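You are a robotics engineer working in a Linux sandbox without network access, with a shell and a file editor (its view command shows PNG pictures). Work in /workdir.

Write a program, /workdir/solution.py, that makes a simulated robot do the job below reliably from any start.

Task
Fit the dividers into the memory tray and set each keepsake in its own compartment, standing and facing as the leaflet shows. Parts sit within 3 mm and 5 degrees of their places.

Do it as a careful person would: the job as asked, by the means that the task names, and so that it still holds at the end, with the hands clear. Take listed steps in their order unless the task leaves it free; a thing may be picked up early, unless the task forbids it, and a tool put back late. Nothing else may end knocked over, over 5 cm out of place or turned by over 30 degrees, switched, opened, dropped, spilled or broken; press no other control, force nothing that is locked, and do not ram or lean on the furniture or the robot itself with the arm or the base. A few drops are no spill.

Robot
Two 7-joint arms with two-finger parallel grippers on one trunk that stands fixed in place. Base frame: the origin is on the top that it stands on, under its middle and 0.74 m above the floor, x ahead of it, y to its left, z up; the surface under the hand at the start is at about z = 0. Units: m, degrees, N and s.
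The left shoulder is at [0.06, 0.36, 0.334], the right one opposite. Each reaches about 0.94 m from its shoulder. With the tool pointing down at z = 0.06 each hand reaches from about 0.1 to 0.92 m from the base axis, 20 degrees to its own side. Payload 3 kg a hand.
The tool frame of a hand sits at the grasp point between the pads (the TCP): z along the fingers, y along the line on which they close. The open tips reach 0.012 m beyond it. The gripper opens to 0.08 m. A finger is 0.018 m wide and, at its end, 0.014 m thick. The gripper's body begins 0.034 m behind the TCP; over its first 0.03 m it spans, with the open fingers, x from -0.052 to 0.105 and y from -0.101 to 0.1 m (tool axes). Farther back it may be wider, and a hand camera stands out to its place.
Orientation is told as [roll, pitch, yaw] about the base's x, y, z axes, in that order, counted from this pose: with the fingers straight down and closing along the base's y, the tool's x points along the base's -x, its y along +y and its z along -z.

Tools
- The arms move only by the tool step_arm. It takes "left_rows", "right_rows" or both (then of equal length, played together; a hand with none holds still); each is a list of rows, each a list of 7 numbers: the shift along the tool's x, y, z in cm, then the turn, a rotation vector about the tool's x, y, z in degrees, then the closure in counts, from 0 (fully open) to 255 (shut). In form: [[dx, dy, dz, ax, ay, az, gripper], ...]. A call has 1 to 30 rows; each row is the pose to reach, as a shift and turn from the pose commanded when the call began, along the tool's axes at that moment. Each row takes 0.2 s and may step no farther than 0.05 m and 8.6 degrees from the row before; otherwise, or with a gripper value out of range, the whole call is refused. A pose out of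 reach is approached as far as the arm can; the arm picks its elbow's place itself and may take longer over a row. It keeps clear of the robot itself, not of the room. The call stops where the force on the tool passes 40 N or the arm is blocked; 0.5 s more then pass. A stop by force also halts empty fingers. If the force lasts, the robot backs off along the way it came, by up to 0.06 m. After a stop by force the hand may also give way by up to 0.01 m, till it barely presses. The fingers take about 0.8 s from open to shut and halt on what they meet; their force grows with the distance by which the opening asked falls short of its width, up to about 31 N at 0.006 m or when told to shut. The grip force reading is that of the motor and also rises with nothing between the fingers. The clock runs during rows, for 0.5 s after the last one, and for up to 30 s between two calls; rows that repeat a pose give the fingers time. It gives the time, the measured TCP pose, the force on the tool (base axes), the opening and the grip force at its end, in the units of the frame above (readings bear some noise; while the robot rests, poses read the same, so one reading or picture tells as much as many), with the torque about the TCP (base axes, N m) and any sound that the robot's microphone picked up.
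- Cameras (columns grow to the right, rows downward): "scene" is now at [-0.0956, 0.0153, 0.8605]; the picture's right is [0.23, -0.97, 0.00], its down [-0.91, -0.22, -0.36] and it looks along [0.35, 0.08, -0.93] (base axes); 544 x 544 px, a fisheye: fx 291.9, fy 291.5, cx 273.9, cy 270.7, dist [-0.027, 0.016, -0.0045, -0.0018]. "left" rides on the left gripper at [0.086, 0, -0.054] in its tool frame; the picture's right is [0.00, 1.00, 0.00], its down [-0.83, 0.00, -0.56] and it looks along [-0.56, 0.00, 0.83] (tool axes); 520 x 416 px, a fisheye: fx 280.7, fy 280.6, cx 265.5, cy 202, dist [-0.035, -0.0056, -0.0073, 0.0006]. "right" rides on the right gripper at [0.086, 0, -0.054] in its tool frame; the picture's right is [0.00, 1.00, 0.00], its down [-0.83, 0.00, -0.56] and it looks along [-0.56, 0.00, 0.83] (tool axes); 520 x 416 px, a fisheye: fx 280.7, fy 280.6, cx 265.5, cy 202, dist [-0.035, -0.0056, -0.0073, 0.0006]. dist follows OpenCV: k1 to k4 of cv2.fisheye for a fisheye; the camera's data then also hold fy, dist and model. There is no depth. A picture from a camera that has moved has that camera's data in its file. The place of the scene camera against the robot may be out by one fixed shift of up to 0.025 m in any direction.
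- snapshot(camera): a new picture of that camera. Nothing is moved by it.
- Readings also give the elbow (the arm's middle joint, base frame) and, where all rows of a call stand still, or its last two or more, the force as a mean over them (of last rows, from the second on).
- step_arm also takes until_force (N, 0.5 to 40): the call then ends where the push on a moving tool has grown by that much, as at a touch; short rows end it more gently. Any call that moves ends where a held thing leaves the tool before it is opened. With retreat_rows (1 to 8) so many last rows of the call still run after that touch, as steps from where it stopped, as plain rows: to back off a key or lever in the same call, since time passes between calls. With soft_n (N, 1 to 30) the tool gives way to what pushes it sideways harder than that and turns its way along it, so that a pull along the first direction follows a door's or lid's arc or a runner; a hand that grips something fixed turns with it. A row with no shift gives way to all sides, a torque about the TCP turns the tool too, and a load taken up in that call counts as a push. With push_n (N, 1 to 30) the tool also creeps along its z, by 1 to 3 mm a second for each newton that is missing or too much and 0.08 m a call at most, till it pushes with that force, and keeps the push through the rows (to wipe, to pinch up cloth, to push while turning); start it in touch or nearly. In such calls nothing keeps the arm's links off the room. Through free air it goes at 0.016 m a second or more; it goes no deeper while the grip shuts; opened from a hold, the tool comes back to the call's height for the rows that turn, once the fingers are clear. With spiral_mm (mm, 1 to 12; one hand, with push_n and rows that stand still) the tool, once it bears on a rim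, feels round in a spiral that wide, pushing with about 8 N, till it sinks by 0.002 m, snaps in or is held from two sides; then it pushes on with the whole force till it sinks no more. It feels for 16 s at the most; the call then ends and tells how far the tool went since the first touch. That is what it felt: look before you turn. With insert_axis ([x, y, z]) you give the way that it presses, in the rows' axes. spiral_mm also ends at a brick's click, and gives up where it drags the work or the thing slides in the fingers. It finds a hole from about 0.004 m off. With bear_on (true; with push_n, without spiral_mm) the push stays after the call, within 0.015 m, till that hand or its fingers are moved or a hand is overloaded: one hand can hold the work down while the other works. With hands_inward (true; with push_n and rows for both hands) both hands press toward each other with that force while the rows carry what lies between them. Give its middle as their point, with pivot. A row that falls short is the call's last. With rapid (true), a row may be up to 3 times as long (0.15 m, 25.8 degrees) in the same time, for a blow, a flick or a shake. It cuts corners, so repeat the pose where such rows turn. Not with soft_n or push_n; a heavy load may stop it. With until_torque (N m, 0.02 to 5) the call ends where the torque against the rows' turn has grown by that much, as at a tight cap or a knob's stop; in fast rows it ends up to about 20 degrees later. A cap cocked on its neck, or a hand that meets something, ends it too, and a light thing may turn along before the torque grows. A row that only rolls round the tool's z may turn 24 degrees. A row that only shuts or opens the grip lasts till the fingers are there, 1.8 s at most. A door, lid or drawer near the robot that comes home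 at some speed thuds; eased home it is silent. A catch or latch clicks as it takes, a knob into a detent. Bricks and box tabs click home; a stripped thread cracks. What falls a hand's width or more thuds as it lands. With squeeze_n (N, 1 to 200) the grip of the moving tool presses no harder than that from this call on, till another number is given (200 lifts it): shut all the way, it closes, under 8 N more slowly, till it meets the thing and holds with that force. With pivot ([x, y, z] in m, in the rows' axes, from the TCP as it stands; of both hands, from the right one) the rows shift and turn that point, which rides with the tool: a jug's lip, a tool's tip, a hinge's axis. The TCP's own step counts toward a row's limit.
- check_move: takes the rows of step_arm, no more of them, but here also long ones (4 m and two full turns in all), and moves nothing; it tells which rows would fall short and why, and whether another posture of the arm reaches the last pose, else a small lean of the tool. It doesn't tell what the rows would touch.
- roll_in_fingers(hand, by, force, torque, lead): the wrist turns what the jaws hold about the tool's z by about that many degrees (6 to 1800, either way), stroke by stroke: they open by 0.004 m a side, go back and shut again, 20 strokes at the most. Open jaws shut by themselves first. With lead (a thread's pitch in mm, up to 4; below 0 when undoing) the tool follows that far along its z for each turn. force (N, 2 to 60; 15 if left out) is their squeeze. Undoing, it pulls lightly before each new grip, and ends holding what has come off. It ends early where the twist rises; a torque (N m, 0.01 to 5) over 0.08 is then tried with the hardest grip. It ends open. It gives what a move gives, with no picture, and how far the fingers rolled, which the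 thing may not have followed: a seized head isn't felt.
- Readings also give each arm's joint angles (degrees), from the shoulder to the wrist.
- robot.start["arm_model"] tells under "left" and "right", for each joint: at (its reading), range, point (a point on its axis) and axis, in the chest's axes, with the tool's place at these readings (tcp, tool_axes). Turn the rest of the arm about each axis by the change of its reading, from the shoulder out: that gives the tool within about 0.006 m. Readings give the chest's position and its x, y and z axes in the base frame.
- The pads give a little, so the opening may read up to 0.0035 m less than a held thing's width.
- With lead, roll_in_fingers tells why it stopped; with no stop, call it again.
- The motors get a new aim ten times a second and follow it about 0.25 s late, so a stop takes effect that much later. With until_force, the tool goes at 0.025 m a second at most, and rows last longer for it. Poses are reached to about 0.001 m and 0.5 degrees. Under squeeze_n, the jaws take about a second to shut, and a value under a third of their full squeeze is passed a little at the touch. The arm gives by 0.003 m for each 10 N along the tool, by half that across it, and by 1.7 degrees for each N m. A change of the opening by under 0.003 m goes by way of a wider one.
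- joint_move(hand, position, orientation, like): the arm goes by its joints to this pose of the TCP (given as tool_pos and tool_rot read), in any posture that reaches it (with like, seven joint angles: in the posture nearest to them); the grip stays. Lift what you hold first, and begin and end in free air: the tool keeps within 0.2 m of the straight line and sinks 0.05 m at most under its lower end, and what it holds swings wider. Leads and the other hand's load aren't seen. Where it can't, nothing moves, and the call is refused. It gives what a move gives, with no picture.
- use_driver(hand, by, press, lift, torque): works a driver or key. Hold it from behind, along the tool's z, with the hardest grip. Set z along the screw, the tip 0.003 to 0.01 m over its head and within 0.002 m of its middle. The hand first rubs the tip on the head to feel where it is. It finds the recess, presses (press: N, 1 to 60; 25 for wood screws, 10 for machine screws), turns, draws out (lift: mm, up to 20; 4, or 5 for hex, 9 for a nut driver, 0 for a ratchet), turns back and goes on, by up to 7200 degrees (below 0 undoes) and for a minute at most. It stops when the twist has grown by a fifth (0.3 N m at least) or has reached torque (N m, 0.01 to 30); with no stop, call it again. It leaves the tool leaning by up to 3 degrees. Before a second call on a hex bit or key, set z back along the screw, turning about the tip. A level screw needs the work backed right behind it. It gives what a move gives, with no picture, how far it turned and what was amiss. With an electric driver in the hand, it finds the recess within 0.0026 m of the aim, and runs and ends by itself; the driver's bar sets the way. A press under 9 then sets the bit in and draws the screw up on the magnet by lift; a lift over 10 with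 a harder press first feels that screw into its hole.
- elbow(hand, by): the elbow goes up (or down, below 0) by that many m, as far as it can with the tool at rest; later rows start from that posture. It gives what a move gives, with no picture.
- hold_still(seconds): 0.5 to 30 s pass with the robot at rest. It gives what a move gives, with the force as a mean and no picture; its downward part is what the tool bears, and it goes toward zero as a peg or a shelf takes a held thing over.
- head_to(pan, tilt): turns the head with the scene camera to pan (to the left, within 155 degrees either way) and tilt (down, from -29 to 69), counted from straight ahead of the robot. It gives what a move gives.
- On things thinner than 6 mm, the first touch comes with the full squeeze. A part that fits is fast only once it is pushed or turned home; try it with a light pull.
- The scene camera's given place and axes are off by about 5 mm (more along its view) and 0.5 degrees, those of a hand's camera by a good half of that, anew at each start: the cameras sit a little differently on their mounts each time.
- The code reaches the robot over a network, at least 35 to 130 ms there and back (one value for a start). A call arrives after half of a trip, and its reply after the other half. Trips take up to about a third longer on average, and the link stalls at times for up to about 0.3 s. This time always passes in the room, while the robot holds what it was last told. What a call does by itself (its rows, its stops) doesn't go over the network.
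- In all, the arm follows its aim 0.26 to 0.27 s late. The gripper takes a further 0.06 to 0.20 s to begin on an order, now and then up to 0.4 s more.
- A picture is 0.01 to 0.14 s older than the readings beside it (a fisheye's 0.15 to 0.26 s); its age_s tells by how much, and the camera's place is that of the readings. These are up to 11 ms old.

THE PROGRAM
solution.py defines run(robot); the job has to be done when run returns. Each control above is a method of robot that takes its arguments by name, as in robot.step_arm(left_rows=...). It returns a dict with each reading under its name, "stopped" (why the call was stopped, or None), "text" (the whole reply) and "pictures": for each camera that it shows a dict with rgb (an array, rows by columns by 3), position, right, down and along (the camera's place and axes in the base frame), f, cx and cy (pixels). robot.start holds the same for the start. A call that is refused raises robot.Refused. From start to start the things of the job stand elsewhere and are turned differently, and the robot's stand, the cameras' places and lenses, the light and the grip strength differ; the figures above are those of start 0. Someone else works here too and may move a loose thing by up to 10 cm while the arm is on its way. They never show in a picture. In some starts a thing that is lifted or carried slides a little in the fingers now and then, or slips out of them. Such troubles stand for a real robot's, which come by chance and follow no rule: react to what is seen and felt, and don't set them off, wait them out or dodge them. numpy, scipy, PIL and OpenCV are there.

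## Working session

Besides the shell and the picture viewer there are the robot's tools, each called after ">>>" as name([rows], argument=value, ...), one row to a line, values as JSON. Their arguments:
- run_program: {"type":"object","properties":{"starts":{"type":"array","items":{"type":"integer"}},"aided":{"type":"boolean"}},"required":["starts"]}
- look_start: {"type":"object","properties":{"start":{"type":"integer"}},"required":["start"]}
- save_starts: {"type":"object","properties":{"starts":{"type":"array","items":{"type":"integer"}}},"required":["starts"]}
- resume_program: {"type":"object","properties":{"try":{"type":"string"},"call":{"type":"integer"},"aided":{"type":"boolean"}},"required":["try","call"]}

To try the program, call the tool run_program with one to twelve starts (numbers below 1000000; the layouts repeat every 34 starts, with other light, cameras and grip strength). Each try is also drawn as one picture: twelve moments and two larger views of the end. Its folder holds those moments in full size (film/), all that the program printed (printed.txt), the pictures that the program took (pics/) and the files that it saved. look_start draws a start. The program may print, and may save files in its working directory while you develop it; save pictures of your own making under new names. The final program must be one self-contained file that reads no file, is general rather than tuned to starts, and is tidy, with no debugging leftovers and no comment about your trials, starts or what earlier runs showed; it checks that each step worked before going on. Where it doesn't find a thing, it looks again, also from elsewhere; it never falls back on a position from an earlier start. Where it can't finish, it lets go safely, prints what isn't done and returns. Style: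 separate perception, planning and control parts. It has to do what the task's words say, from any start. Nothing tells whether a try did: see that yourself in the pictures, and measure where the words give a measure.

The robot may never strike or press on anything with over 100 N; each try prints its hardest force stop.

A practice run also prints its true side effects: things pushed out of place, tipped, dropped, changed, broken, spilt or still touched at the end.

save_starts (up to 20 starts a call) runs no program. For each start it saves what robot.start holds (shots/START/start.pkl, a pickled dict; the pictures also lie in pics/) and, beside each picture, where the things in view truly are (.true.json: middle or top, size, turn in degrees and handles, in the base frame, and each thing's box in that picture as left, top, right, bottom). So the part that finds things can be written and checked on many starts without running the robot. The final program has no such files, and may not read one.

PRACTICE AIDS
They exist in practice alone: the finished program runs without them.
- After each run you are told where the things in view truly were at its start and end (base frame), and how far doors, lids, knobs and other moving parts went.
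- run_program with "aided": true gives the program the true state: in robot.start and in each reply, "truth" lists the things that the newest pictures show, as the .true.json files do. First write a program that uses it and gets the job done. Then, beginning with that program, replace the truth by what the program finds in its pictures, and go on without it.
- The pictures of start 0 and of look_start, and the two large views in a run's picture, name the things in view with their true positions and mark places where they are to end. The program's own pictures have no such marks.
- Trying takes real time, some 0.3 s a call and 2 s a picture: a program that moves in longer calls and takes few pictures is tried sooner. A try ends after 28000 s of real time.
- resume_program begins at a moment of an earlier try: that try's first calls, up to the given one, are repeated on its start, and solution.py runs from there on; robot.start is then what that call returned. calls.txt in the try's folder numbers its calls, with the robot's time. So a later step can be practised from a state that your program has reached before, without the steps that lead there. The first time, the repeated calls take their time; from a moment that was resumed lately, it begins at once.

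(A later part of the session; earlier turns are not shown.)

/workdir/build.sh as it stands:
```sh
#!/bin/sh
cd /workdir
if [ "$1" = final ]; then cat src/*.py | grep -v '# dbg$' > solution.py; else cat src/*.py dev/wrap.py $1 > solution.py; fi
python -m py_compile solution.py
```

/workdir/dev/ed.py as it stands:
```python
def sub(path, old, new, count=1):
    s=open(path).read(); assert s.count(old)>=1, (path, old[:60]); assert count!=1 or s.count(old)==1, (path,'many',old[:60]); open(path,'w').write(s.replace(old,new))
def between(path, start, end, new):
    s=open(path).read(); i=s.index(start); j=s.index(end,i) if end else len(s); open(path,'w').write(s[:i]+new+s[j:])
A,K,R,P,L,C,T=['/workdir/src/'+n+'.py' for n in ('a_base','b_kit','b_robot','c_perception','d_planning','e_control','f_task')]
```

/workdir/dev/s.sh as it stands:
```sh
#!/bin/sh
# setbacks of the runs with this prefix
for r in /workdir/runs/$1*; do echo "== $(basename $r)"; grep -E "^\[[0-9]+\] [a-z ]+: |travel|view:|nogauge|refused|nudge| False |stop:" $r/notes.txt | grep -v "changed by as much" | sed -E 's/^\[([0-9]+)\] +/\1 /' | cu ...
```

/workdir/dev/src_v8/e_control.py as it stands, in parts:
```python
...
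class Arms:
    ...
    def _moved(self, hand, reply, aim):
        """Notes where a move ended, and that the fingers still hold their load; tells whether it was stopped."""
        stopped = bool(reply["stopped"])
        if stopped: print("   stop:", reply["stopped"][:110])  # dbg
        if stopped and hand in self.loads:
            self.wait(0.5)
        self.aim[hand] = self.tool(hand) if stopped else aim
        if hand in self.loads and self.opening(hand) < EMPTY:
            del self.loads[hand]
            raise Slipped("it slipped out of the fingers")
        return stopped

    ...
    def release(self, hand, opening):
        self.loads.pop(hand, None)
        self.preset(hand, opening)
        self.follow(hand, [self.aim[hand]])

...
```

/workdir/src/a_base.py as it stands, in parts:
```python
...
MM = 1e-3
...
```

>>> run_program(starts=[205,209,212,217,223,232,237,204,206,207,208,210])

```text
start 205: the program ran to its end; ended at 927 s after 670 calls; force stops 0; side effects: none; picture: runs/032_start205/film.png
truly, at the start (base frame, m): memory tray middle [0.352, 0.242, 0.017], turned -1.0 degrees; long divider middle [0.391, 0.498, 0.018], turned -89.0 degrees; long divider middle [0.433, 0.498, 0.018], turned -89.0 degrees; short divider middle [0.265, 0.496, 0.018], turned -89.0 degrees; short divider middle [0.307, 0.496, 0.018], turned -89.0 degrees; short divider middle [0.349, 0.497, 0.018], turned -89.0 degrees; beach photo block middle [0.103, -0.019, 0.009], turned 172.0 degrees; yellow star middle [0.346, -0.141, 0.008], turned 49.0 degrees; toy lighthouse middle [0.303, -0.058, 0.023], turned -73.0 degrees; toy boat middle [0.384, -0.061, 0.015], turned 41.0 degrees; brass compass middle [0.364, 0.041, 0.008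], turned -20.0 degrees; heart keepsake middle [0.284, 0.076, 0.008], turned 44.0 degrees; toy beach hut middle [0.512, -0.014, 0.017], turned -100.0 degrees; sand bottle middle [0.185, 0.157, 0.021], turned -170.0 degrees; sunset photo block middle [0.177, 0.015, 0.009], turned -152.0 degrees; toy pail middle [0.059, -0.177, 0.014], turned -82.0 degrees
truly, at the end (base frame, m): memory tray middle [0.35, 0.242, 0.017], turned -2.0 degrees; long divider middle [0.351, 0.273, 0.022], turned 179.0 degrees; long divider middle [0.349, 0.211, 0.022], turned 178.0 degrees; short divider middle [0.288, 0.244, 0.022], turned -91.0 degrees; short divider middle [0.35, 0.243, 0.022], turned -91.0 degrees; short divider middle [0.412, 0.241, 0.022], turned -91.0 degrees; beach photo block middle [0.259, 0.307, 0.018], turned -2.0 degrees; yellow star middle [0.381, 0.304, 0.018], turned 70.0 degrees; toy lighthouse middle [0.446, 0.302, 0.033], turned -53.0 degrees; toy boat middle [0.256, 0.244, 0.025], turned 179.0 degrees; brass compass middle [0.319, 0.243, 0.018], turned -2.0 degrees; heart keepsake middle [0.38, 0.241, 0.018], turned -1.0 degrees; toy beach hut middle [0.443, 0.239, 0.026], turned -2.0 degrees; sand bottle middle [0.255, 0.183, 0.03], turned 143.0 degrees; sunset photo block middle [0.317, 0.181, 0.018], turned -2.0 degrees; toy pail middle [0.379, 0.178, 0.023], turned 27.0 degrees
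[670] All parts are in their places. | real 609 {'head_to': 0, 'joint_move': 109, 'snapshot': 125, 'step_arm': 251, 'check_move': 6, 'hold_still': 13}

start 209: the program ran to its end; ended at 1051 s after 761 calls; force stops 0; side effects: none; picture: runs/032_start209/film.png
truly, at the start (base frame, m): memory tray middle [0.357, 0.218, 0.017], turned -90.0 degrees; long divider middle [0.45, 0.51, 0.018], turned -91.0 degrees; long divider middle [0.492, 0.509, 0.018], turned -91.0 degrees; short divider middle [0.324, 0.513, 0.018], turned -91.0 degrees; short divider middle [0.366, 0.512, 0.018], turned -91.0 degrees; short divider middle [0.408, 0.511, 0.018], turned -91.0 degrees; beach photo block middle [0.611, 0.024, 0.009], turned 55.0 degrees; yellow star middle [0.457, -0.191, 0.008], turned 61.0 degrees; toy lighthouse middle [0.308, 0.033, 0.023], turned 87.0 degrees; toy boat middle [0.535, 0.003, 0.015], turned 118.0 degrees; brass compass middle [0.232, 0.04, 0.008], turned 38.0 degrees; heart keepsake middle [0.174, 0.313, 0.008], turned -99.0 degrees; toy beach hut middle [0.503, 0.155, 0.017], turned -50.0 degrees; sand bottle middle [0.459, 0.023, 0.021], turned 8.0 degrees; sunset photo block middle [0.021, -0.101, 0.009], turned -141.0 degrees; toy pail middle [0.371, -0.079, 0.014], turned 150.0 degrees
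truly, at the end (base frame, m): memory tray middle [0.36, 0.218, 0.017], turned -90.0 degrees; long divider middle [0.329, 0.217, 0.022], turned 90.0 degrees; long divider middle [0.391, 0.218, 0.022], turned -90.0 degrees; short divider middle [0.36, 0.279, 0.022], turned -180.0 degrees; short divider middle [0.36, 0.217, 0.022], turned -180.0 degrees; short divider middle [0.36, 0.156, 0.022], turned -180.0 degrees; beach photo block middle [0.421, 0.31, 0.018], turned -90.0 degrees; yellow star middle [0.42, 0.186, 0.018], turned 126.0 degrees; toy lighthouse middle [0.423, 0.125, 0.033], turned 88.0 degrees; toy boat middle [0.36, 0.31, 0.025], turned 90.0 degrees; brass compass middle [0.36, 0.248, 0.018], turned 90.0 degrees; heart keepsake middle [0.36, 0.186, 0.018], turned -89.0 degrees; toy beach hut middle [0.361, 0.125, 0.026], turned -91.0 degrees; sand bottle middle [0.297, 0.309, 0.03], turned 74.0 degrees; sunset photo block middle [0.298, 0.248, 0.018], turned -90.0 degrees; toy pail middle [0.298, 0.185, 0.023], turned 146.0 degrees
[761] All parts are in their places. | real 709 {'head_to': 0, 'joint_move': 111, 'snapshot': 139, 'step_arm': 316, 'check_move': 6, 'hold_still': 15}

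start 212: the program ran to its end; ended at 909 s after 676 calls; force stops 0; side effects: none; picture: runs/032_start212/film.png
truly, at the start (base frame, m): memory tray middle [0.41, 0.034, 0.017], turned 177.0 degrees; long divider middle [0.485, 0.318, 0.018], turned -102.0 degrees; long divider middle [0.526, 0.309, 0.018], turned -102.0 degrees; short divider middle [0.362, 0.344, 0.018], turned -102.0 degrees; short divider middle [0.403, 0.335, 0.018], turned -102.0 degrees; short divider middle [0.444, 0.327, 0.018], turned -102.0 degrees; beach photo block middle [0.356, -0.14, 0.009], turned 94.0 degrees; yellow star middle [0.269, 0.204, 0.008], turned 76.0 degrees; toy lighthouse middle [0.278, -0.144, 0.023], turned -144.0 degrees; toy boat middle [0.509, -0.278, 0.015], turned -89.0 degrees; brass compass middle [0.411, -0.259, 0.008], turned -24.0 degrees; heart keepsake middle [0.093, -0.094, 0.008], turned -133.0 degrees; toy beach hut middle [0.47, -0.397, 0.017], turned -50.0 degrees; sand bottle middle [0.216, -0.232, 0.021], turned 3.0 degrees; sunset photo block middle [0.006, -0.136, 0.009], turned 113.0 degrees; toy pail middle [0.423, -0.191, 0.014], turned -127.0 degrees
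truly, at the end (base frame, m): memory tray middle [0.411, 0.035, 0.017], turned 177.0 degrees; long divider middle [0.409, 0.003, 0.022], turned 177.0 degrees; long divider middle [0.412, 0.065, 0.022], turned 177.0 degrees; short divider middle [0.472, 0.031, 0.022], turned -93.0 degrees; short divider middle [0.41, 0.034, 0.022], turned -93.0 degrees; short divider middle [0.349, 0.038, 0.022], turned -93.0 degrees; beach photo block middle [0.501, -0.032, 0.018], turned 178.0 degrees; yellow star middle [0.375, -0.025, 0.018], turned 33.0 degrees; toy lighthouse middle [0.314, -0.023, 0.033], turned -127.0 degrees; toy boat middle [0.503, 0.03, 0.025], turned -1.0 degrees; brass compass middle [0.442, 0.034, 0.018], turned -3.0 degrees; heart keepsake middle [0.381, 0.037, 0.018], turned 174.0 degrees; toy beach hut middle [0.318, 0.04, 0.026], turned -3.0 degrees; sand bottle middle [0.507, 0.091, 0.03], turned 0.0 degrees; sunset photo block middle [0.445, 0.096, 0.018], turned 177.0 degrees; toy pail middle [0.383, 0.098, 0.023], turned -73.0 degrees
[676] All parts are in their places. | real 616 {'head_to': 0, 'joint_move': 100, 'snapshot': 129, 'step_arm': 257, 'check_move': 6, 'hold_still': 16}

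start 217: the program ran to its end; ended at 1024 s after 700 calls; force stops 0; side effects: none; picture: runs/032_start217/film.png
truly, at the start (base frame, m): memory tray middle [0.332, 0.168, 0.017], turned -93.0 degrees; long divider middle [0.356, 0.509, 0.018], turned -111.0 degrees; long divider middle [0.395, 0.494, 0.018], turned -111.0 degrees; short divider middle [0.238, 0.555, 0.018], turned -111.0 degrees; short divider middle [0.278, 0.54, 0.018], turned -111.0 degrees; short divider middle [0.317, 0.524, 0.018], turned -111.0 degrees; beach photo block middle [0.459, -0.06, 0.009], turned -147.0 degrees; yellow star middle [0.289, -0.036, 0.008], turned -145.0 degrees; toy lighthouse middle [0.174, -0.01, 0.023], turned -178.0 degrees; toy boat middle [0.189, -0.17, 0.015], turned 98.0 degrees; brass compass middle [0.38, -0.035, 0.008], turned 13.0 degrees; heart keepsake middle [0.497, 0.266, 0.008], turned 148.0 degrees; toy beach hut middle [0.162, 0.238, 0.017], turned -123.0 degrees; sand bottle middle [0.176, 0.056, 0.021], turned 167.0 degrees; sunset photo block middle [0.398, -0.192, 0.009], turned -156.0 degrees; toy pail middle [0.53, -0.095, 0.014], turned 124.0 degrees
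truly, at the end (base frame, m): memory tray middle [0.33, 0.169, 0.017], turned -93.0 degrees; long divider middle [0.299, 0.171, 0.022], turned 87.0 degrees; long divider middle [0.36, 0.167, 0.022], turned -93.0 degrees; short divider middle [0.333, 0.231, 0.022], turned 177.0 degrees; short divider middle [0.329, 0.169, 0.022], turned 177.0 degrees; short divider middle [0.326, 0.107, 0.022], turned 177.0 degrees; beach photo block middle [0.397, 0.259, 0.018], turned -94.0 degrees; yellow star middle [0.391, 0.133, 0.018], turned -166.0 degrees; toy lighthouse middle [0.386, 0.073, 0.033], turned 155.0 degrees; toy boat middle [0.335, 0.261, 0.025], turned 87.0 degrees; brass compass middle [0.332, 0.2, 0.018], turned -4.0 degrees; heart keepsake middle [0.328, 0.138, 0.018], turned -93.0 degrees; toy beach hut middle [0.324, 0.076, 0.026], turned -93.0 degrees; sand bottle middle [0.272, 0.266, 0.03], turned -176.0 degrees; sunset photo block middle [0.27, 0.204, 0.018], turned -93.0 degrees; toy pail middle [0.265, 0.142, 0.023], turned 141.0 degrees
[700] All parts are in their places. | real 665 {'head_to': 0, 'joint_move': 112, 'snapshot': 128, 'step_arm': 299, 'check_move': 7, 'hold_still': 13}

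start 223: the program ran to its end; ended at 991 s after 728 calls; force stops 0; side effects: none; picture: runs/032_start223/film.png
truly, at the start (base frame, m): memory tray middle [0.319, 0.223, 0.017], turned -91.0 degrees; long divider middle [0.303, 0.539, 0.018], turned -101.0 degrees; long divider middle [0.344, 0.53, 0.018], turned -101.0 degrees; short divider middle [0.262, 0.547, 0.018], turned -101.0 degrees; beach photo block middle [0.067, -0.116, 0.009], turned 131.0 degrees; yellow star middle [0.049, 0.118, 0.008], turned -29.0 degrees; toy lighthouse middle [0.343, 0.017, 0.023], turned -75.0 degrees; toy boat middle [0.295, -0.116, 0.015], turned -60.0 degrees; brass compass middle [0.414, 0.011, 0.008], turned 11.0 degrees; heart keepsake middle [0.127, 0.206, 0.008], turned -68.0 degrees; toy beach hut middle [0.328, -0.202, 0.017], turned -105.0 degrees; sand bottle middle [0.474, 0.188, 0.021], turned -29.0 degrees; sunset photo block middle [0.156, -0.062, 0.009], turned 112.0 degrees; toy pail middle [0.462, -0.058, 0.014], turned 2.0 degrees; tray leaflet middle [0.638, 0.287, 0.133], turned -97.0 degrees; divider holder middle [0.262, 0.547, 0.008], turned -101.0 degrees
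truly, at the end (base frame, m): memory tray middle [0.319, 0.224, 0.017], turned -91.0 degrees; long divider middle [0.288, 0.224, 0.022], turned 89.0 degrees; long divider middle [0.349, 0.223, 0.022], turned -91.0 degrees; short divider middle [0.319, 0.224, 0.022], turned 179.0 degrees; short divider middle [0.32, 0.285, 0.022], turned 179.0 degrees; short divider middle [0.318, 0.162, 0.022], turned 179.0 degrees; beach photo block middle [0.382, 0.315, 0.018], turned -91.0 degrees; yellow star middle [0.381, 0.192, 0.018], turned -91.0 degrees; toy lighthouse middle [0.38, 0.129, 0.033], turned -76.0 degrees; toy boat middle [0.321, 0.316, 0.025], turned -90.0 degrees; brass compass middle [0.32, 0.255, 0.018], turned -1.0 degrees; heart keepsake middle [0.318, 0.192, 0.018], turned -91.0 degrees; toy beach hut middle [0.317, 0.131, 0.026], turned -90.0 degrees; sand bottle middle [0.258, 0.318, 0.03], turned 105.0 degrees; sunset photo block middle [0.258, 0.255, 0.018], turned -91.0 degrees; toy pail middle [0.256, 0.193, 0.023], turned 20.0 degrees
[728] All parts are in their places. | real 667 {'head_to': 0, 'joint_move': 124, 'snapshot': 137, 'step_arm': 279, 'check_move': 7, 'hold_still': 16}

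start 232: the program ran to its end; ended at 928 s after 690 calls; force stops 0; side effects: none; picture: runs/032_start232/film.png
truly, at the start (base frame, m): memory tray middle [0.336, 0.11, 0.017], turned -90.0 degrees; long divider middle [0.411, 0.431, 0.018], turned -67.0 degrees; long divider middle [0.449, 0.448, 0.018], turned -67.0 degrees; short divider middle [0.294, 0.383, 0.018], turned -67.0 degrees; short divider middle [0.333, 0.399, 0.018], turned -67.0 degrees; short divider middle [0.372, 0.415, 0.018], turned -67.0 degrees; beach photo block middle [0.463, -0.186, 0.009], turned -58.0 degrees; yellow star middle [0.308, -0.181, 0.008], turned -53.0 degrees; toy lighthouse middle [0.386, -0.244, 0.023], turned 65.0 degrees; toy boat middle [0.101, -0.238, 0.015], turned 120.0 degrees; brass compass middle [0.174, 0.178, 0.008], turned -67.0 degrees; heart keepsake middle [0.314, -0.285, 0.008], turned 165.0 degrees; toy beach hut middle [0.491, 0.014, 0.017], turned 16.0 degrees; sand bottle middle [0.494, 0.201, 0.021], turned -167.0 degrees; sunset photo block middle [0.419, -0.093, 0.009], turned 83.0 degrees; toy pail middle [0.208, -0.183, 0.014], turned 148.0 degrees
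truly, at the end (base frame, m): memory tray middle [0.333, 0.112, 0.017], turned -90.0 degrees; long divider middle [0.364, 0.112, 0.022], turned -90.0 degrees; long divider middle [0.303, 0.112, 0.022], turned -90.0 degrees; short divider middle [0.334, 0.174, 0.022], turned 0.0 degrees; short divider middle [0.333, 0.112, 0.022], turned 0.0 degrees; short divider middle [0.333, 0.05, 0.022], turned 0.0 degrees; beach photo block middle [0.396, 0.205, 0.018], turned -90.0 degrees; yellow star middle [0.397, 0.083, 0.018], turned -18.0 degrees; toy lighthouse middle [0.394, 0.018, 0.033], turned 65.0 degrees; toy boat middle [0.334, 0.205, 0.025], turned 90.0 degrees; brass compass middle [0.333, 0.144, 0.018], turned -91.0 degrees; heart keepsake middle [0.332, 0.081, 0.018], turned -91.0 degrees; toy beach hut middle [0.333, 0.018, 0.026], turned 89.0 degrees; sand bottle middle [0.272, 0.205, 0.03], turned -167.0 degrees; sunset photo block middle [0.271, 0.143, 0.018], turned -90.0 degrees; toy pail middle [0.272, 0.081, 0.023], turned -146.0 degrees
[690] All parts are in their places. | real 634 {'head_to': 0, 'joint_move': 111, 'snapshot': 133, 'step_arm': 259, 'check_move': 6, 'hold_still': 14}

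start 237: the program ran to its end; ended at 1007 s after 732 calls; force stops 0; side effects: none; picture: runs/032_start237/film.png
truly, at the start (base frame, m): memory tray middle [0.359, 0.064, 0.017], turned 96.0 degrees; long divider middle [0.369, 0.36, 0.018], turned -95.0 degrees; long divider middle [0.411, 0.356, 0.018], turned -95.0 degrees; short divider middle [0.244, 0.372, 0.018], turned -95.0 degrees; short divider middle [0.286, 0.368, 0.018], turned -95.0 degrees; short divider middle [0.327, 0.364, 0.018], turned -95.0 degrees; beach photo block middle [0.365, -0.181, 0.009], turned -118.0 degrees; yellow star middle [0.486, -0.181, 0.008], turned 106.0 degrees; toy lighthouse middle [0.492, -0.114, 0.023], turned 100.0 degrees; toy boat middle [0.53, -0.292, 0.015], turned 111.0 degrees; brass compass middle [0.257, -0.141, 0.008], turned -107.0 degrees; heart keepsake middle [0.393, -0.288, 0.008], turned -172.0 degrees; toy beach hut middle [0.147, -0.089, 0.017], turned -108.0 degrees; sand bottle middle [0.515, -0.035, 0.021], turned -138.0 degrees; sunset photo block middle [0.249, -0.356, 0.009], turned 122.0 degrees; toy pail middle [0.324, -0.271, 0.014], turned -132.0 degrees
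truly, at the end (base frame, m): memory tray middle [0.36, 0.063, 0.017], turned 96.0 degrees; long divider middle [0.391, 0.067, 0.022], turned -84.0 degrees; long divider middle [0.329, 0.06, 0.022], turned -84.0 degrees; short divider middle [0.367, 0.002, 0.022], turned -174.0 degrees; short divider middle [0.36, 0.063, 0.022], turned 6.0 degrees; short divider middle [0.354, 0.125, 0.022], turned 6.0 degrees; beach photo block middle [0.308, -0.036, 0.018], turned 96.0 degrees; yellow star middle [0.295, 0.086, 0.018], turned 168.0 degrees; toy lighthouse middle [0.289, 0.149, 0.033], turned -141.0 degrees; toy boat middle [0.371, -0.03, 0.025], turned 96.0 degrees; brass compass middle [0.363, 0.031, 0.018], turned -84.0 degrees; heart keepsake middle [0.357, 0.094, 0.018], turned 96.0 degrees; toy beach hut middle [0.351, 0.156, 0.026], turned -85.0 degrees; sand bottle middle [0.432, -0.022, 0.03], turned -156.0 degrees; sunset photo block middle [0.425, 0.039, 0.018], turned 96.0 degrees; toy pail middle [0.418, 0.101, 0.023], turned -105.0 degrees
[732] All parts are in their places. | real 680 {'head_to': 0, 'joint_move': 115, 'snapshot': 142, 'step_arm': 278, 'check_move': 10, 'hold_still': 15}

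start 204: the program ran to its end; ended at 940 s after 698 calls; force stops 0; side effects: none; picture: runs/032_start204/film.png
truly, at the start (base frame, m): memory tray middle [0.322, 0.126, 0.017], turned -90.0 degrees; long divider middle [0.416, 0.465, 0.018], turned -61.0 degrees; long divider middle [0.452, 0.486, 0.018], turned -61.0 degrees; short divider middle [0.306, 0.404, 0.018], turned -61.0 degrees; short divider middle [0.342, 0.424, 0.018], turned -61.0 degrees; short divider middle [0.379, 0.445, 0.018], turned -61.0 degrees; beach photo block middle [0.51, -0.022, 0.009], turned 33.0 degrees; yellow star middle [0.535, -0.155, 0.008], turned -66.0 degrees; toy lighthouse middle [0.491, 0.121, 0.023], turned 137.0 degrees; toy boat middle [0.279, -0.289, 0.015], turned 113.0 degrees; brass compass middle [0.329, -0.093, 0.008], turned -16.0 degrees; heart keepsake middle [0.09, -0.005, 0.008], turned -97.0 degrees; toy beach hut middle [0.285, -0.197, 0.017], turned -138.0 degrees; sand bottle middle [0.102, 0.152, 0.021], turned -15.0 degrees; sunset photo block middle [0.045, -0.185, 0.009], turned -150.0 degrees; toy pail middle [0.156, 0.018, 0.014], turned -79.0 degrees
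truly, at the end (base frame, m): memory tray middle [0.323, 0.126, 0.017], turned -90.0 degrees; long divider middle [0.292, 0.126, 0.022], turned -90.0 degrees; long divider middle [0.354, 0.126, 0.022], turned -90.0 degrees; short divider middle [0.323, 0.188, 0.022], turned 0.0 degrees; short divider middle [0.322, 0.126, 0.022], turned 0.0 degrees; short divider middle [0.323, 0.064, 0.022], turned -180.0 degrees; beach photo block middle [0.385, 0.218, 0.018], turned -90.0 degrees; yellow star middle [0.386, 0.097, 0.018], turned -18.0 degrees; toy lighthouse middle [0.385, 0.033, 0.033], turned 137.0 degrees; toy boat middle [0.322, 0.219, 0.025], turned 91.0 degrees; brass compass middle [0.322, 0.159, 0.018], turned 0.0 degrees; heart keepsake middle [0.324, 0.095, 0.018], turned -89.0 degrees; toy beach hut middle [0.322, 0.032, 0.026], turned -90.0 degrees; sand bottle middle [0.26, 0.22, 0.03], turned -15.0 degrees; sunset photo block middle [0.261, 0.156, 0.018], turned -90.0 degrees; toy pail middle [0.261, 0.096, 0.023], turned -79.0 degrees
[698] All parts are in their places. | real 626 {'head_to': 0, 'joint_move': 124, 'snapshot': 128, 'step_arm': 250, 'check_move': 6, 'hold_still': 15}

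start 206: the program ran to its end; ended at 1025 s after 756 calls; force stops 0; side effects: none; picture: runs/032_start206/film.png
truly, at the start (base frame, m): memory tray middle [0.325, 0.185, 0.017], turned -93.0 degrees; long divider middle [0.437, 0.487, 0.018], turned -97.0 degrees; long divider middle [0.479, 0.482, 0.018], turned -97.0 degrees; short divider middle [0.312, 0.502, 0.018], turned -97.0 degrees; short divider middle [0.354, 0.497, 0.018], turned -97.0 degrees; short divider middle [0.395, 0.492, 0.018], turned -97.0 degrees; beach photo block middle [0.507, -0.09, 0.009], turned 149.0 degrees; yellow star middle [0.142, -0.209, 0.008], turned -168.0 degrees; toy lighthouse middle [0.42, -0.047, 0.023], turned 170.0 degrees; toy boat middle [0.141, 0.014, 0.015], turned 62.0 degrees; brass compass middle [0.488, 0.12, 0.008], turned 20.0 degrees; heart keepsake middle [0.391, -0.177, 0.008], turned -170.0 degrees; toy beach hut middle [0.284, 0.009, 0.017], turned -70.0 degrees; sand bottle middle [0.494, 0.057, 0.021], turned 14.0 degrees; sunset photo block middle [0.245, -0.073, 0.009], turned -136.0 degrees; toy pail middle [0.315, -0.061, 0.014], turned 23.0 degrees
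truly, at the end (base frame, m): memory tray middle [0.324, 0.189, 0.017], turned -93.0 degrees; long divider middle [0.293, 0.191, 0.022], turned 87.0 degrees; long divider middle [0.355, 0.187, 0.022], turned 87.0 degrees; short divider middle [0.327, 0.251, 0.022], turned 177.0 degrees; short divider middle [0.324, 0.189, 0.022], turned 177.0 degrees; short divider middle [0.321, 0.127, 0.022], turned 177.0 degrees; beach photo block middle [0.392, 0.279, 0.018], turned -93.0 degrees; yellow star middle [0.385, 0.154, 0.018], turned -165.0 degrees; toy lighthouse middle [0.38, 0.093, 0.033], turned -172.0 degrees; toy boat middle [0.33, 0.281, 0.025], turned 85.0 degrees; brass compass middle [0.324, 0.221, 0.018], turned -3.0 degrees; heart keepsake middle [0.323, 0.158, 0.018], turned -94.0 degrees; toy beach hut middle [0.319, 0.096, 0.026], turned -93.0 degrees; sand bottle middle [0.267, 0.285, 0.03], turned 78.0 degrees; sunset photo block middle [0.264, 0.223, 0.018], turned -93.0 degrees; toy pail middle [0.261, 0.162, 0.023], turned 21.0 degrees
[756] All parts are in their places. | real 703 {'head_to': 0, 'joint_move': 104, 'snapshot': 143, 'step_arm': 317, 'check_move': 7, 'hold_still': 23}

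start 207: the program ran to its end; ended at 1169 s after 822 calls; force stops 0; side effects: none; picture: runs/032_start207/film.png
truly, at the start (base frame, m): memory tray middle [0.4, 0.052, 0.017], turned -101.0 degrees; long divider middle [0.366, 0.4, 0.018], turned -80.0 degrees; long divider middle [0.407, 0.407, 0.018], turned -80.0 degrees; short divider middle [0.242, 0.377, 0.018], turned -80.0 degrees; short divider middle [0.283, 0.385, 0.018], turned -80.0 degrees; short divider middle [0.324, 0.392, 0.018], turned -80.0 degrees; beach photo block middle [0.267, -0.387, 0.009], turned 110.0 degrees; yellow star middle [0.331, -0.314, 0.008], turned -6.0 degrees; toy lighthouse middle [0.178, -0.067, 0.023], turned 151.0 degrees; toy boat middle [0.379, -0.41, 0.015], turned -161.0 degrees; brass compass middle [0.226, -0.217, 0.008], turned 131.0 degrees; heart keepsake middle [0.204, -0.131, 0.008], turned 131.0 degrees; toy beach hut middle [0.076, -0.195, 0.017], turned -100.0 degrees; sand bottle middle [0.086, -0.065, 0.021], turned 112.0 degrees; sunset photo block middle [0.436, -0.235, 0.009], turned -42.0 degrees; toy pail middle [0.342, -0.176, 0.014], turned 82.0 degrees
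truly, at the end (base frame, m): memory tray middle [0.4, 0.053, 0.017], turned -101.0 degrees; long divider middle [0.37, 0.058, 0.022], turned -101.0 degrees; long divider middle [0.43, 0.046, 0.022], turned -101.0 degrees; short divider middle [0.412, 0.113, 0.022], turned -11.0 degrees; short divider middle [0.4, 0.052, 0.022], turned -11.0 degrees; short divider middle [0.388, -0.008, 0.022], turned 169.0 degrees; beach photo block middle [0.478, 0.132, 0.018], turned -101.0 degrees; yellow star middle [0.453, 0.013, 0.018], turned 42.0 degrees; toy lighthouse middle [0.442, -0.05, 0.033], turned 132.0 degrees; toy boat middle [0.418, 0.144, 0.025], turned -102.0 degrees; brass compass middle [0.406, 0.082, 0.018], turned 169.0 degrees; heart keepsake middle [0.393, 0.022, 0.018], turned -102.0 degrees; toy beach hut middle [0.38, -0.038, 0.026], turned -101.0 degrees; sand bottle middle [0.357, 0.156, 0.03], turned -170.0 degrees; sunset photo block middle [0.345, 0.097, 0.018], turned -101.0 degrees; toy pail middle [0.334, 0.035, 0.023], turned 94.0 degrees
[822] All parts are in their places. | real 813 {'head_to': 0, 'joint_move': 135, 'snapshot': 164, 'step_arm': 343, 'check_move': 9, 'hold_still': 19}

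start 208: the program ran to its end; ended at 1050 s after 728 calls; force stops 0; side effects: none; picture: runs/032_start208/film.png
truly, at the start (base frame, m): memory tray middle [0.373, 0.21, 0.017], turned 172.0 degrees; long divider middle [0.364, 0.569, 0.018], turned -70.0 degrees; long divider middle [0.403, 0.584, 0.018], turned -70.0 degrees; short divider middle [0.245, 0.526, 0.018], turned -70.0 degrees; short divider middle [0.285, 0.54, 0.018], turned -70.0 degrees; short divider middle [0.324, 0.555, 0.018], turned -70.0 degrees; beach photo block middle [0.32, -0.205, 0.009], turned -130.0 degrees; yellow star middle [0.157, -0.022, 0.008], turned -142.0 degrees; toy lighthouse middle [0.36, -0.137, 0.023], turned 101.0 degrees; toy boat middle [0.287, -0.073, 0.015], turned -32.0 degrees; brass compass middle [0.088, -0.214, 0.008], turned -66.0 degrees; heart keepsake middle [0.471, 0.03, 0.008], turned 41.0 degrees; toy beach hut middle [0.227, 0.029, 0.017], turned 163.0 degrees; sand bottle middle [0.332, -0.007, 0.021], turned -105.0 degrees; sunset photo block middle [0.146, 0.177, 0.009], turned 81.0 degrees; toy pail middle [0.157, -0.195, 0.014], turned 155.0 degrees
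truly, at the end (base frame, m): memory tray middle [0.375, 0.213, 0.017], turned 172.0 degrees; long divider middle [0.379, 0.243, 0.022], turned 172.0 degrees; long divider middle [0.37, 0.182, 0.022], turned -8.0 degrees; short divider middle [0.436, 0.204, 0.022], turned -98.0 degrees; short divider middle [0.375, 0.212, 0.022], turned -98.0 degrees; short divider middle [0.313, 0.221, 0.022], turned 82.0 degrees; beach photo block middle [0.458, 0.137, 0.018], turned 171.0 degrees; yellow star middle [0.336, 0.154, 0.018], turned 172.0 degrees; toy lighthouse middle [0.274, 0.164, 0.033], turned 94.0 degrees; toy boat middle [0.466, 0.201, 0.025], turned -6.0 degrees; brass compass middle [0.404, 0.208, 0.018], turned -98.0 degrees; heart keepsake middle [0.344, 0.215, 0.018], turned 173.0 degrees; toy beach hut middle [0.281, 0.226, 0.026], turned 172.0 degrees; sand bottle middle [0.476, 0.262, 0.03], turned -137.0 degrees; sunset photo block middle [0.414, 0.271, 0.018], turned 172.0 degrees; toy pail middle [0.354, 0.278, 0.023], turned 156.0 degrees
[728] All parts are in their places. | real 691 {'head_to': 0, 'joint_move': 136, 'snapshot': 140, 'step_arm': 279, 'check_move': 7, 'hold_still': 14}

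start 210: the program ran to its end; ended at 1018 s after 711 calls; force stops 0; side effects: none; picture: runs/032_start210/film.png
truly, at the start (base frame, m): memory tray middle [0.275, 0.2, 0.017], turned -106.0 degrees; long divider middle [0.301, 0.552, 0.018], turned -73.0 degrees; long divider middle [0.341, 0.564, 0.018], turned -73.0 degrees; short divider middle [0.18, 0.516, 0.018], turned -73.0 degrees; short divider middle [0.221, 0.528, 0.018], turned -73.0 degrees; short divider middle [0.261, 0.54, 0.018], turned -73.0 degrees; beach photo block middle [0.332, -0.127, 0.009], turned 27.0 degrees; yellow star middle [0.53, 0.007, 0.008], turned 93.0 degrees; toy lighthouse middle [0.529, 0.288, 0.023], turned -116.0 degrees; toy boat middle [0.295, -0.042, 0.015], turned 77.0 degrees; brass compass middle [0.481, -0.06, 0.008], turned -160.0 degrees; heart keepsake middle [0.385, -0.238, 0.008], turned 32.0 degrees; toy beach hut middle [0.377, 0.395, 0.017], turned -90.0 degrees; sand bottle middle [0.183, -0.097, 0.021], turned 49.0 degrees; sunset photo block middle [0.212, -0.003, 0.009], turned 141.0 degrees; toy pail middle [0.254, -0.153, 0.014], turned -48.0 degrees
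truly, at the end (base frame, m): memory tray middle [0.273, 0.199, 0.017], turned -106.0 degrees; long divider middle [0.243, 0.208, 0.022], turned 74.0 degrees; long divider middle [0.303, 0.191, 0.022], turned 74.0 degrees; short divider middle [0.29, 0.258, 0.022], turned 164.0 degrees; short divider middle [0.273, 0.199, 0.022], turned 164.0 degrees; short divider middle [0.256, 0.139, 0.022], turned 164.0 degrees; beach photo block middle [0.359, 0.27, 0.018], turned -106.0 degrees; yellow star middle [0.322, 0.151, 0.018], turned 109.0 degrees; toy lighthouse middle [0.307, 0.093, 0.033], turned -80.0 degrees; toy boat middle [0.299, 0.288, 0.025], turned 72.0 degrees; brass compass middle [0.281, 0.228, 0.018], turned -106.0 degrees; heart keepsake middle [0.264, 0.168, 0.018], turned -106.0 degrees; toy beach hut middle [0.247, 0.109, 0.026], turned 74.0 degrees; sand bottle middle [0.238, 0.306, 0.03], turned -144.0 degrees; sunset photo block middle [0.222, 0.245, 0.018], turned -105.0 degrees; toy pail middle [0.205, 0.185, 0.023], turned -93.0 degrees
[711] All parts are in their places. | real 685 {'head_to': 0, 'joint_move': 138, 'snapshot': 135, 'step_arm': 286, 'check_move': 7, 'hold_still': 16}
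```

```bash
cd /workdir; dev/s.sh 032 110 | grep -v nudge; ls runs/032_start205 | head; cat runs/032_start205/calls.txt | tail -3
```

```text
== 032_start204
468 heart left 6.0 False 33 [ 7.  0. 19.] 35 35 0
474 heart: it lies otherwise than was thought
475 heart left 6.3 False 33 [ 1.  8. 19.] 42 42 0
598 sunset photo: it lies otherwise than was thought
== 032_start205
282 beach photo left 4.9 False 34 [-4.  0. 19.] 29 29 0
561 sunset photo: it lies otherwise than was thought
== 032_start206
664 sunset photo: it lies otherwise than was thought
== 032_start207
253 short divider: it slipped out of the fingers
254 stop: stopped (right hand): the held thing left the tool; the commanded pose is now the measured one
254 travel: the right arm met something on its way
254 short divider: the right arm met something on its way
277 short divider right -2.1 False 16 [-83.  -3.  17.] 0 0 33
591 stop: stopped (left hand): the held thing left the tool; the commanded pose is now the measured one
592 travel: it slipped out of the fingers
592 beach hut: it slipped out of the fingers
593 stop: stopped (left hand): the held thing left the tool; the commanded pose is now the measured one
593 travel: the left arm met something on its way
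593 view: the left arm met something on its way
612 beach hut: it isn't where it was
719 sunset photo: it lies otherwise than was thought
== 032_start208
447 compass: it isn't where it was
== 032_start209
398 boat: it isn't where it was
472 heart right 9.6 False 37 [ 2. 17. 22.] 19 19 0
== 032_start210
459 compass: it lies otherwise than was thought
575 joint_move refused [ 13.8  21.3  61.3 148.3 136.9 -27.7 -22. ] [ 25.  14.  52. 127. 124.  12. -50.]
646 joint_move refused [ 102.9    6.   -59.8  156.6 -143.1  -17.6   17.7] [  94.   13.  -49.  144. -109.   29.
647 travel: the right arm didn't get where it was sent
== 032_start212
428 compass: it lies otherwise than was thought
599 pail: it isn't where it was
== 032_start217
108 joint_move refused [70.7 55.9  0.9 70.2 -1.9 38.9  3.5] [ 64.  48.   2.  55. -15.  52. -98.]
404 joint_move refused [ 74.4  11.1 -36.9 143.7 -98.1  32.9   1.4] [  71.   17.  -61.  147. -147.  -29.   69.]
405 travel: the left arm didn't get where it was sent
408 joint_move refused [  62.3   -3.   -49.6  154.8 -110.6   21.9   29.2] [  71.   17.  -61.  147. -147.  -29.
491 heart: it lies otherwise than was thought
596 sunset photo: it lies otherwise than was thought
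== 032_start223
426 compass: it lies otherwise than was thought
459 heart: the arm can't reach there
466 heart: it isn't where it was
485 heart: the arm can't reach there
== 032_start232
274 beach photo: it isn't where it was
383 boat left 7.9 False 29 [ 3. -3. 19.] 29 29 0
== 032_start237
156 joint_move refused [  -2.2    4.7   -5.3  133.7 -131.4  -24.5    8.7] [  -4.    1.  -30.  137. -153.   11.
621 stop: stopped (left hand): the held thing left the tool; the commanded pose is now the measured one
622 travel: it slipped out of the fingers
622 sunset photo: it slipped out of the fingers
calls.txt
film
film.png
notes.txt
pics
printed.txt
rec.pkl
solution.py
668 925.2 s joint_move
669 927.2 s joint_move
670 927.3 s snapshot
```

```bash
cd /workdir/dev && python - <<'EOF'
from ed import *
sub(C,"""            del self.loads[hand]
            raise Slipped""","""            self.release(hand, 5 * MM)
            raise Slipped""")
EOF
cd .. && ./build.sh && cat dev/x17.py
```

```text
DROP_DIVIDERS, DROP_KEEPSAKES, ONLY, TILTED = 0, 4, "keepsakes", 2
def _run(robot):
    job = Job(robot); sc, arms = job.scene, job.arms
    rng = np.random.default_rng(int(abs(robot.start["left_tool_pos"][0]) * 1e4) + int(abs(robot.start["right_tool_pos"][1]) * 1e4))
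    todo = [sc.parts[k] for k in [rng.integers(0, 2), rng.integers(2, 5)][:DROP_DIVIDERS] + list(5 + rng.permutation(10)[:DROP_KEEPSAKES])]
    lift = Fitter._lift
    def dropping(self):
        lift(self)
        if self.part in todo and self.move.final:
            todo.remove(self.part); move, hand = self.move, self.hand
            share = rng.uniform(0.05, 0.9)
            goal = pose((move.place.hover - move.pick.hover)[:3, 3] * share + (0, 0, rng.uniform(0.01, 0.04))) @ arms.aim[hand] @ pose(rotation=turn("z", rng.uniform(-20, 20)))
            load = arms.loads.pop(hand)
            rows = arms._rows(hand, arms.line(hand, goal, 0.035) + [goal] * 3); R = rows[hand + "_rows"]
            arms.preset(hand, move.grasp.width + 0.014)
            for r in R[max(1, len(R) - 5):]: r[6] = arms.closure[hand]
            arms._moved(hand, arms.call("step_arm", **rows), goal); arms.aim[hand] = arms.tool(hand)
            print("DROP", self.part.name, round(share, 2))
            arms.release(hand, 0); arms.loads[hand] = load; arms.follow(hand, [arms.aim[hand]])
    Fitter._lift = dropping
    tilted = [sc.parts[rng.integers(0, 2)], sc.parts[rng.integers(2, 5)]][:TILTED]
    home = DividerFitter._press_home
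    def tilting(self):
        ok = home(self)
        if ok and self.part in tilted:
            tilted.remove(self.part); h = [(0, 11), (9, 0), (5, 5)][rng.integers(0, 3)]
            arms.move(self.hand, self._tool(h), 0.001, until_force=4); print("TILT", h)
        return ok
    DividerFitter._press_home = tilting
    try:
        if ONLY == "dividers":
            job.lookout.take_stock(); job.fit_dividers(LONG_DIVIDER); job.fit_dividers(SHORT_DIVIDER)
        elif ONLY == "keepsakes":
            job.lookout.take_stock(); job.fit_dividers(LONG_DIVIDER); job.fit_dividers(SHORT_DIVIDER)
            for p in list(todo): job.fit(p, 0.5)
        else:
            job.work()
    except Setback as s:
        print("Stopped:", s)
    job.finish()
    print("fitted", "".join("+" if p.fitted else "-" for p in sc.parts))
```

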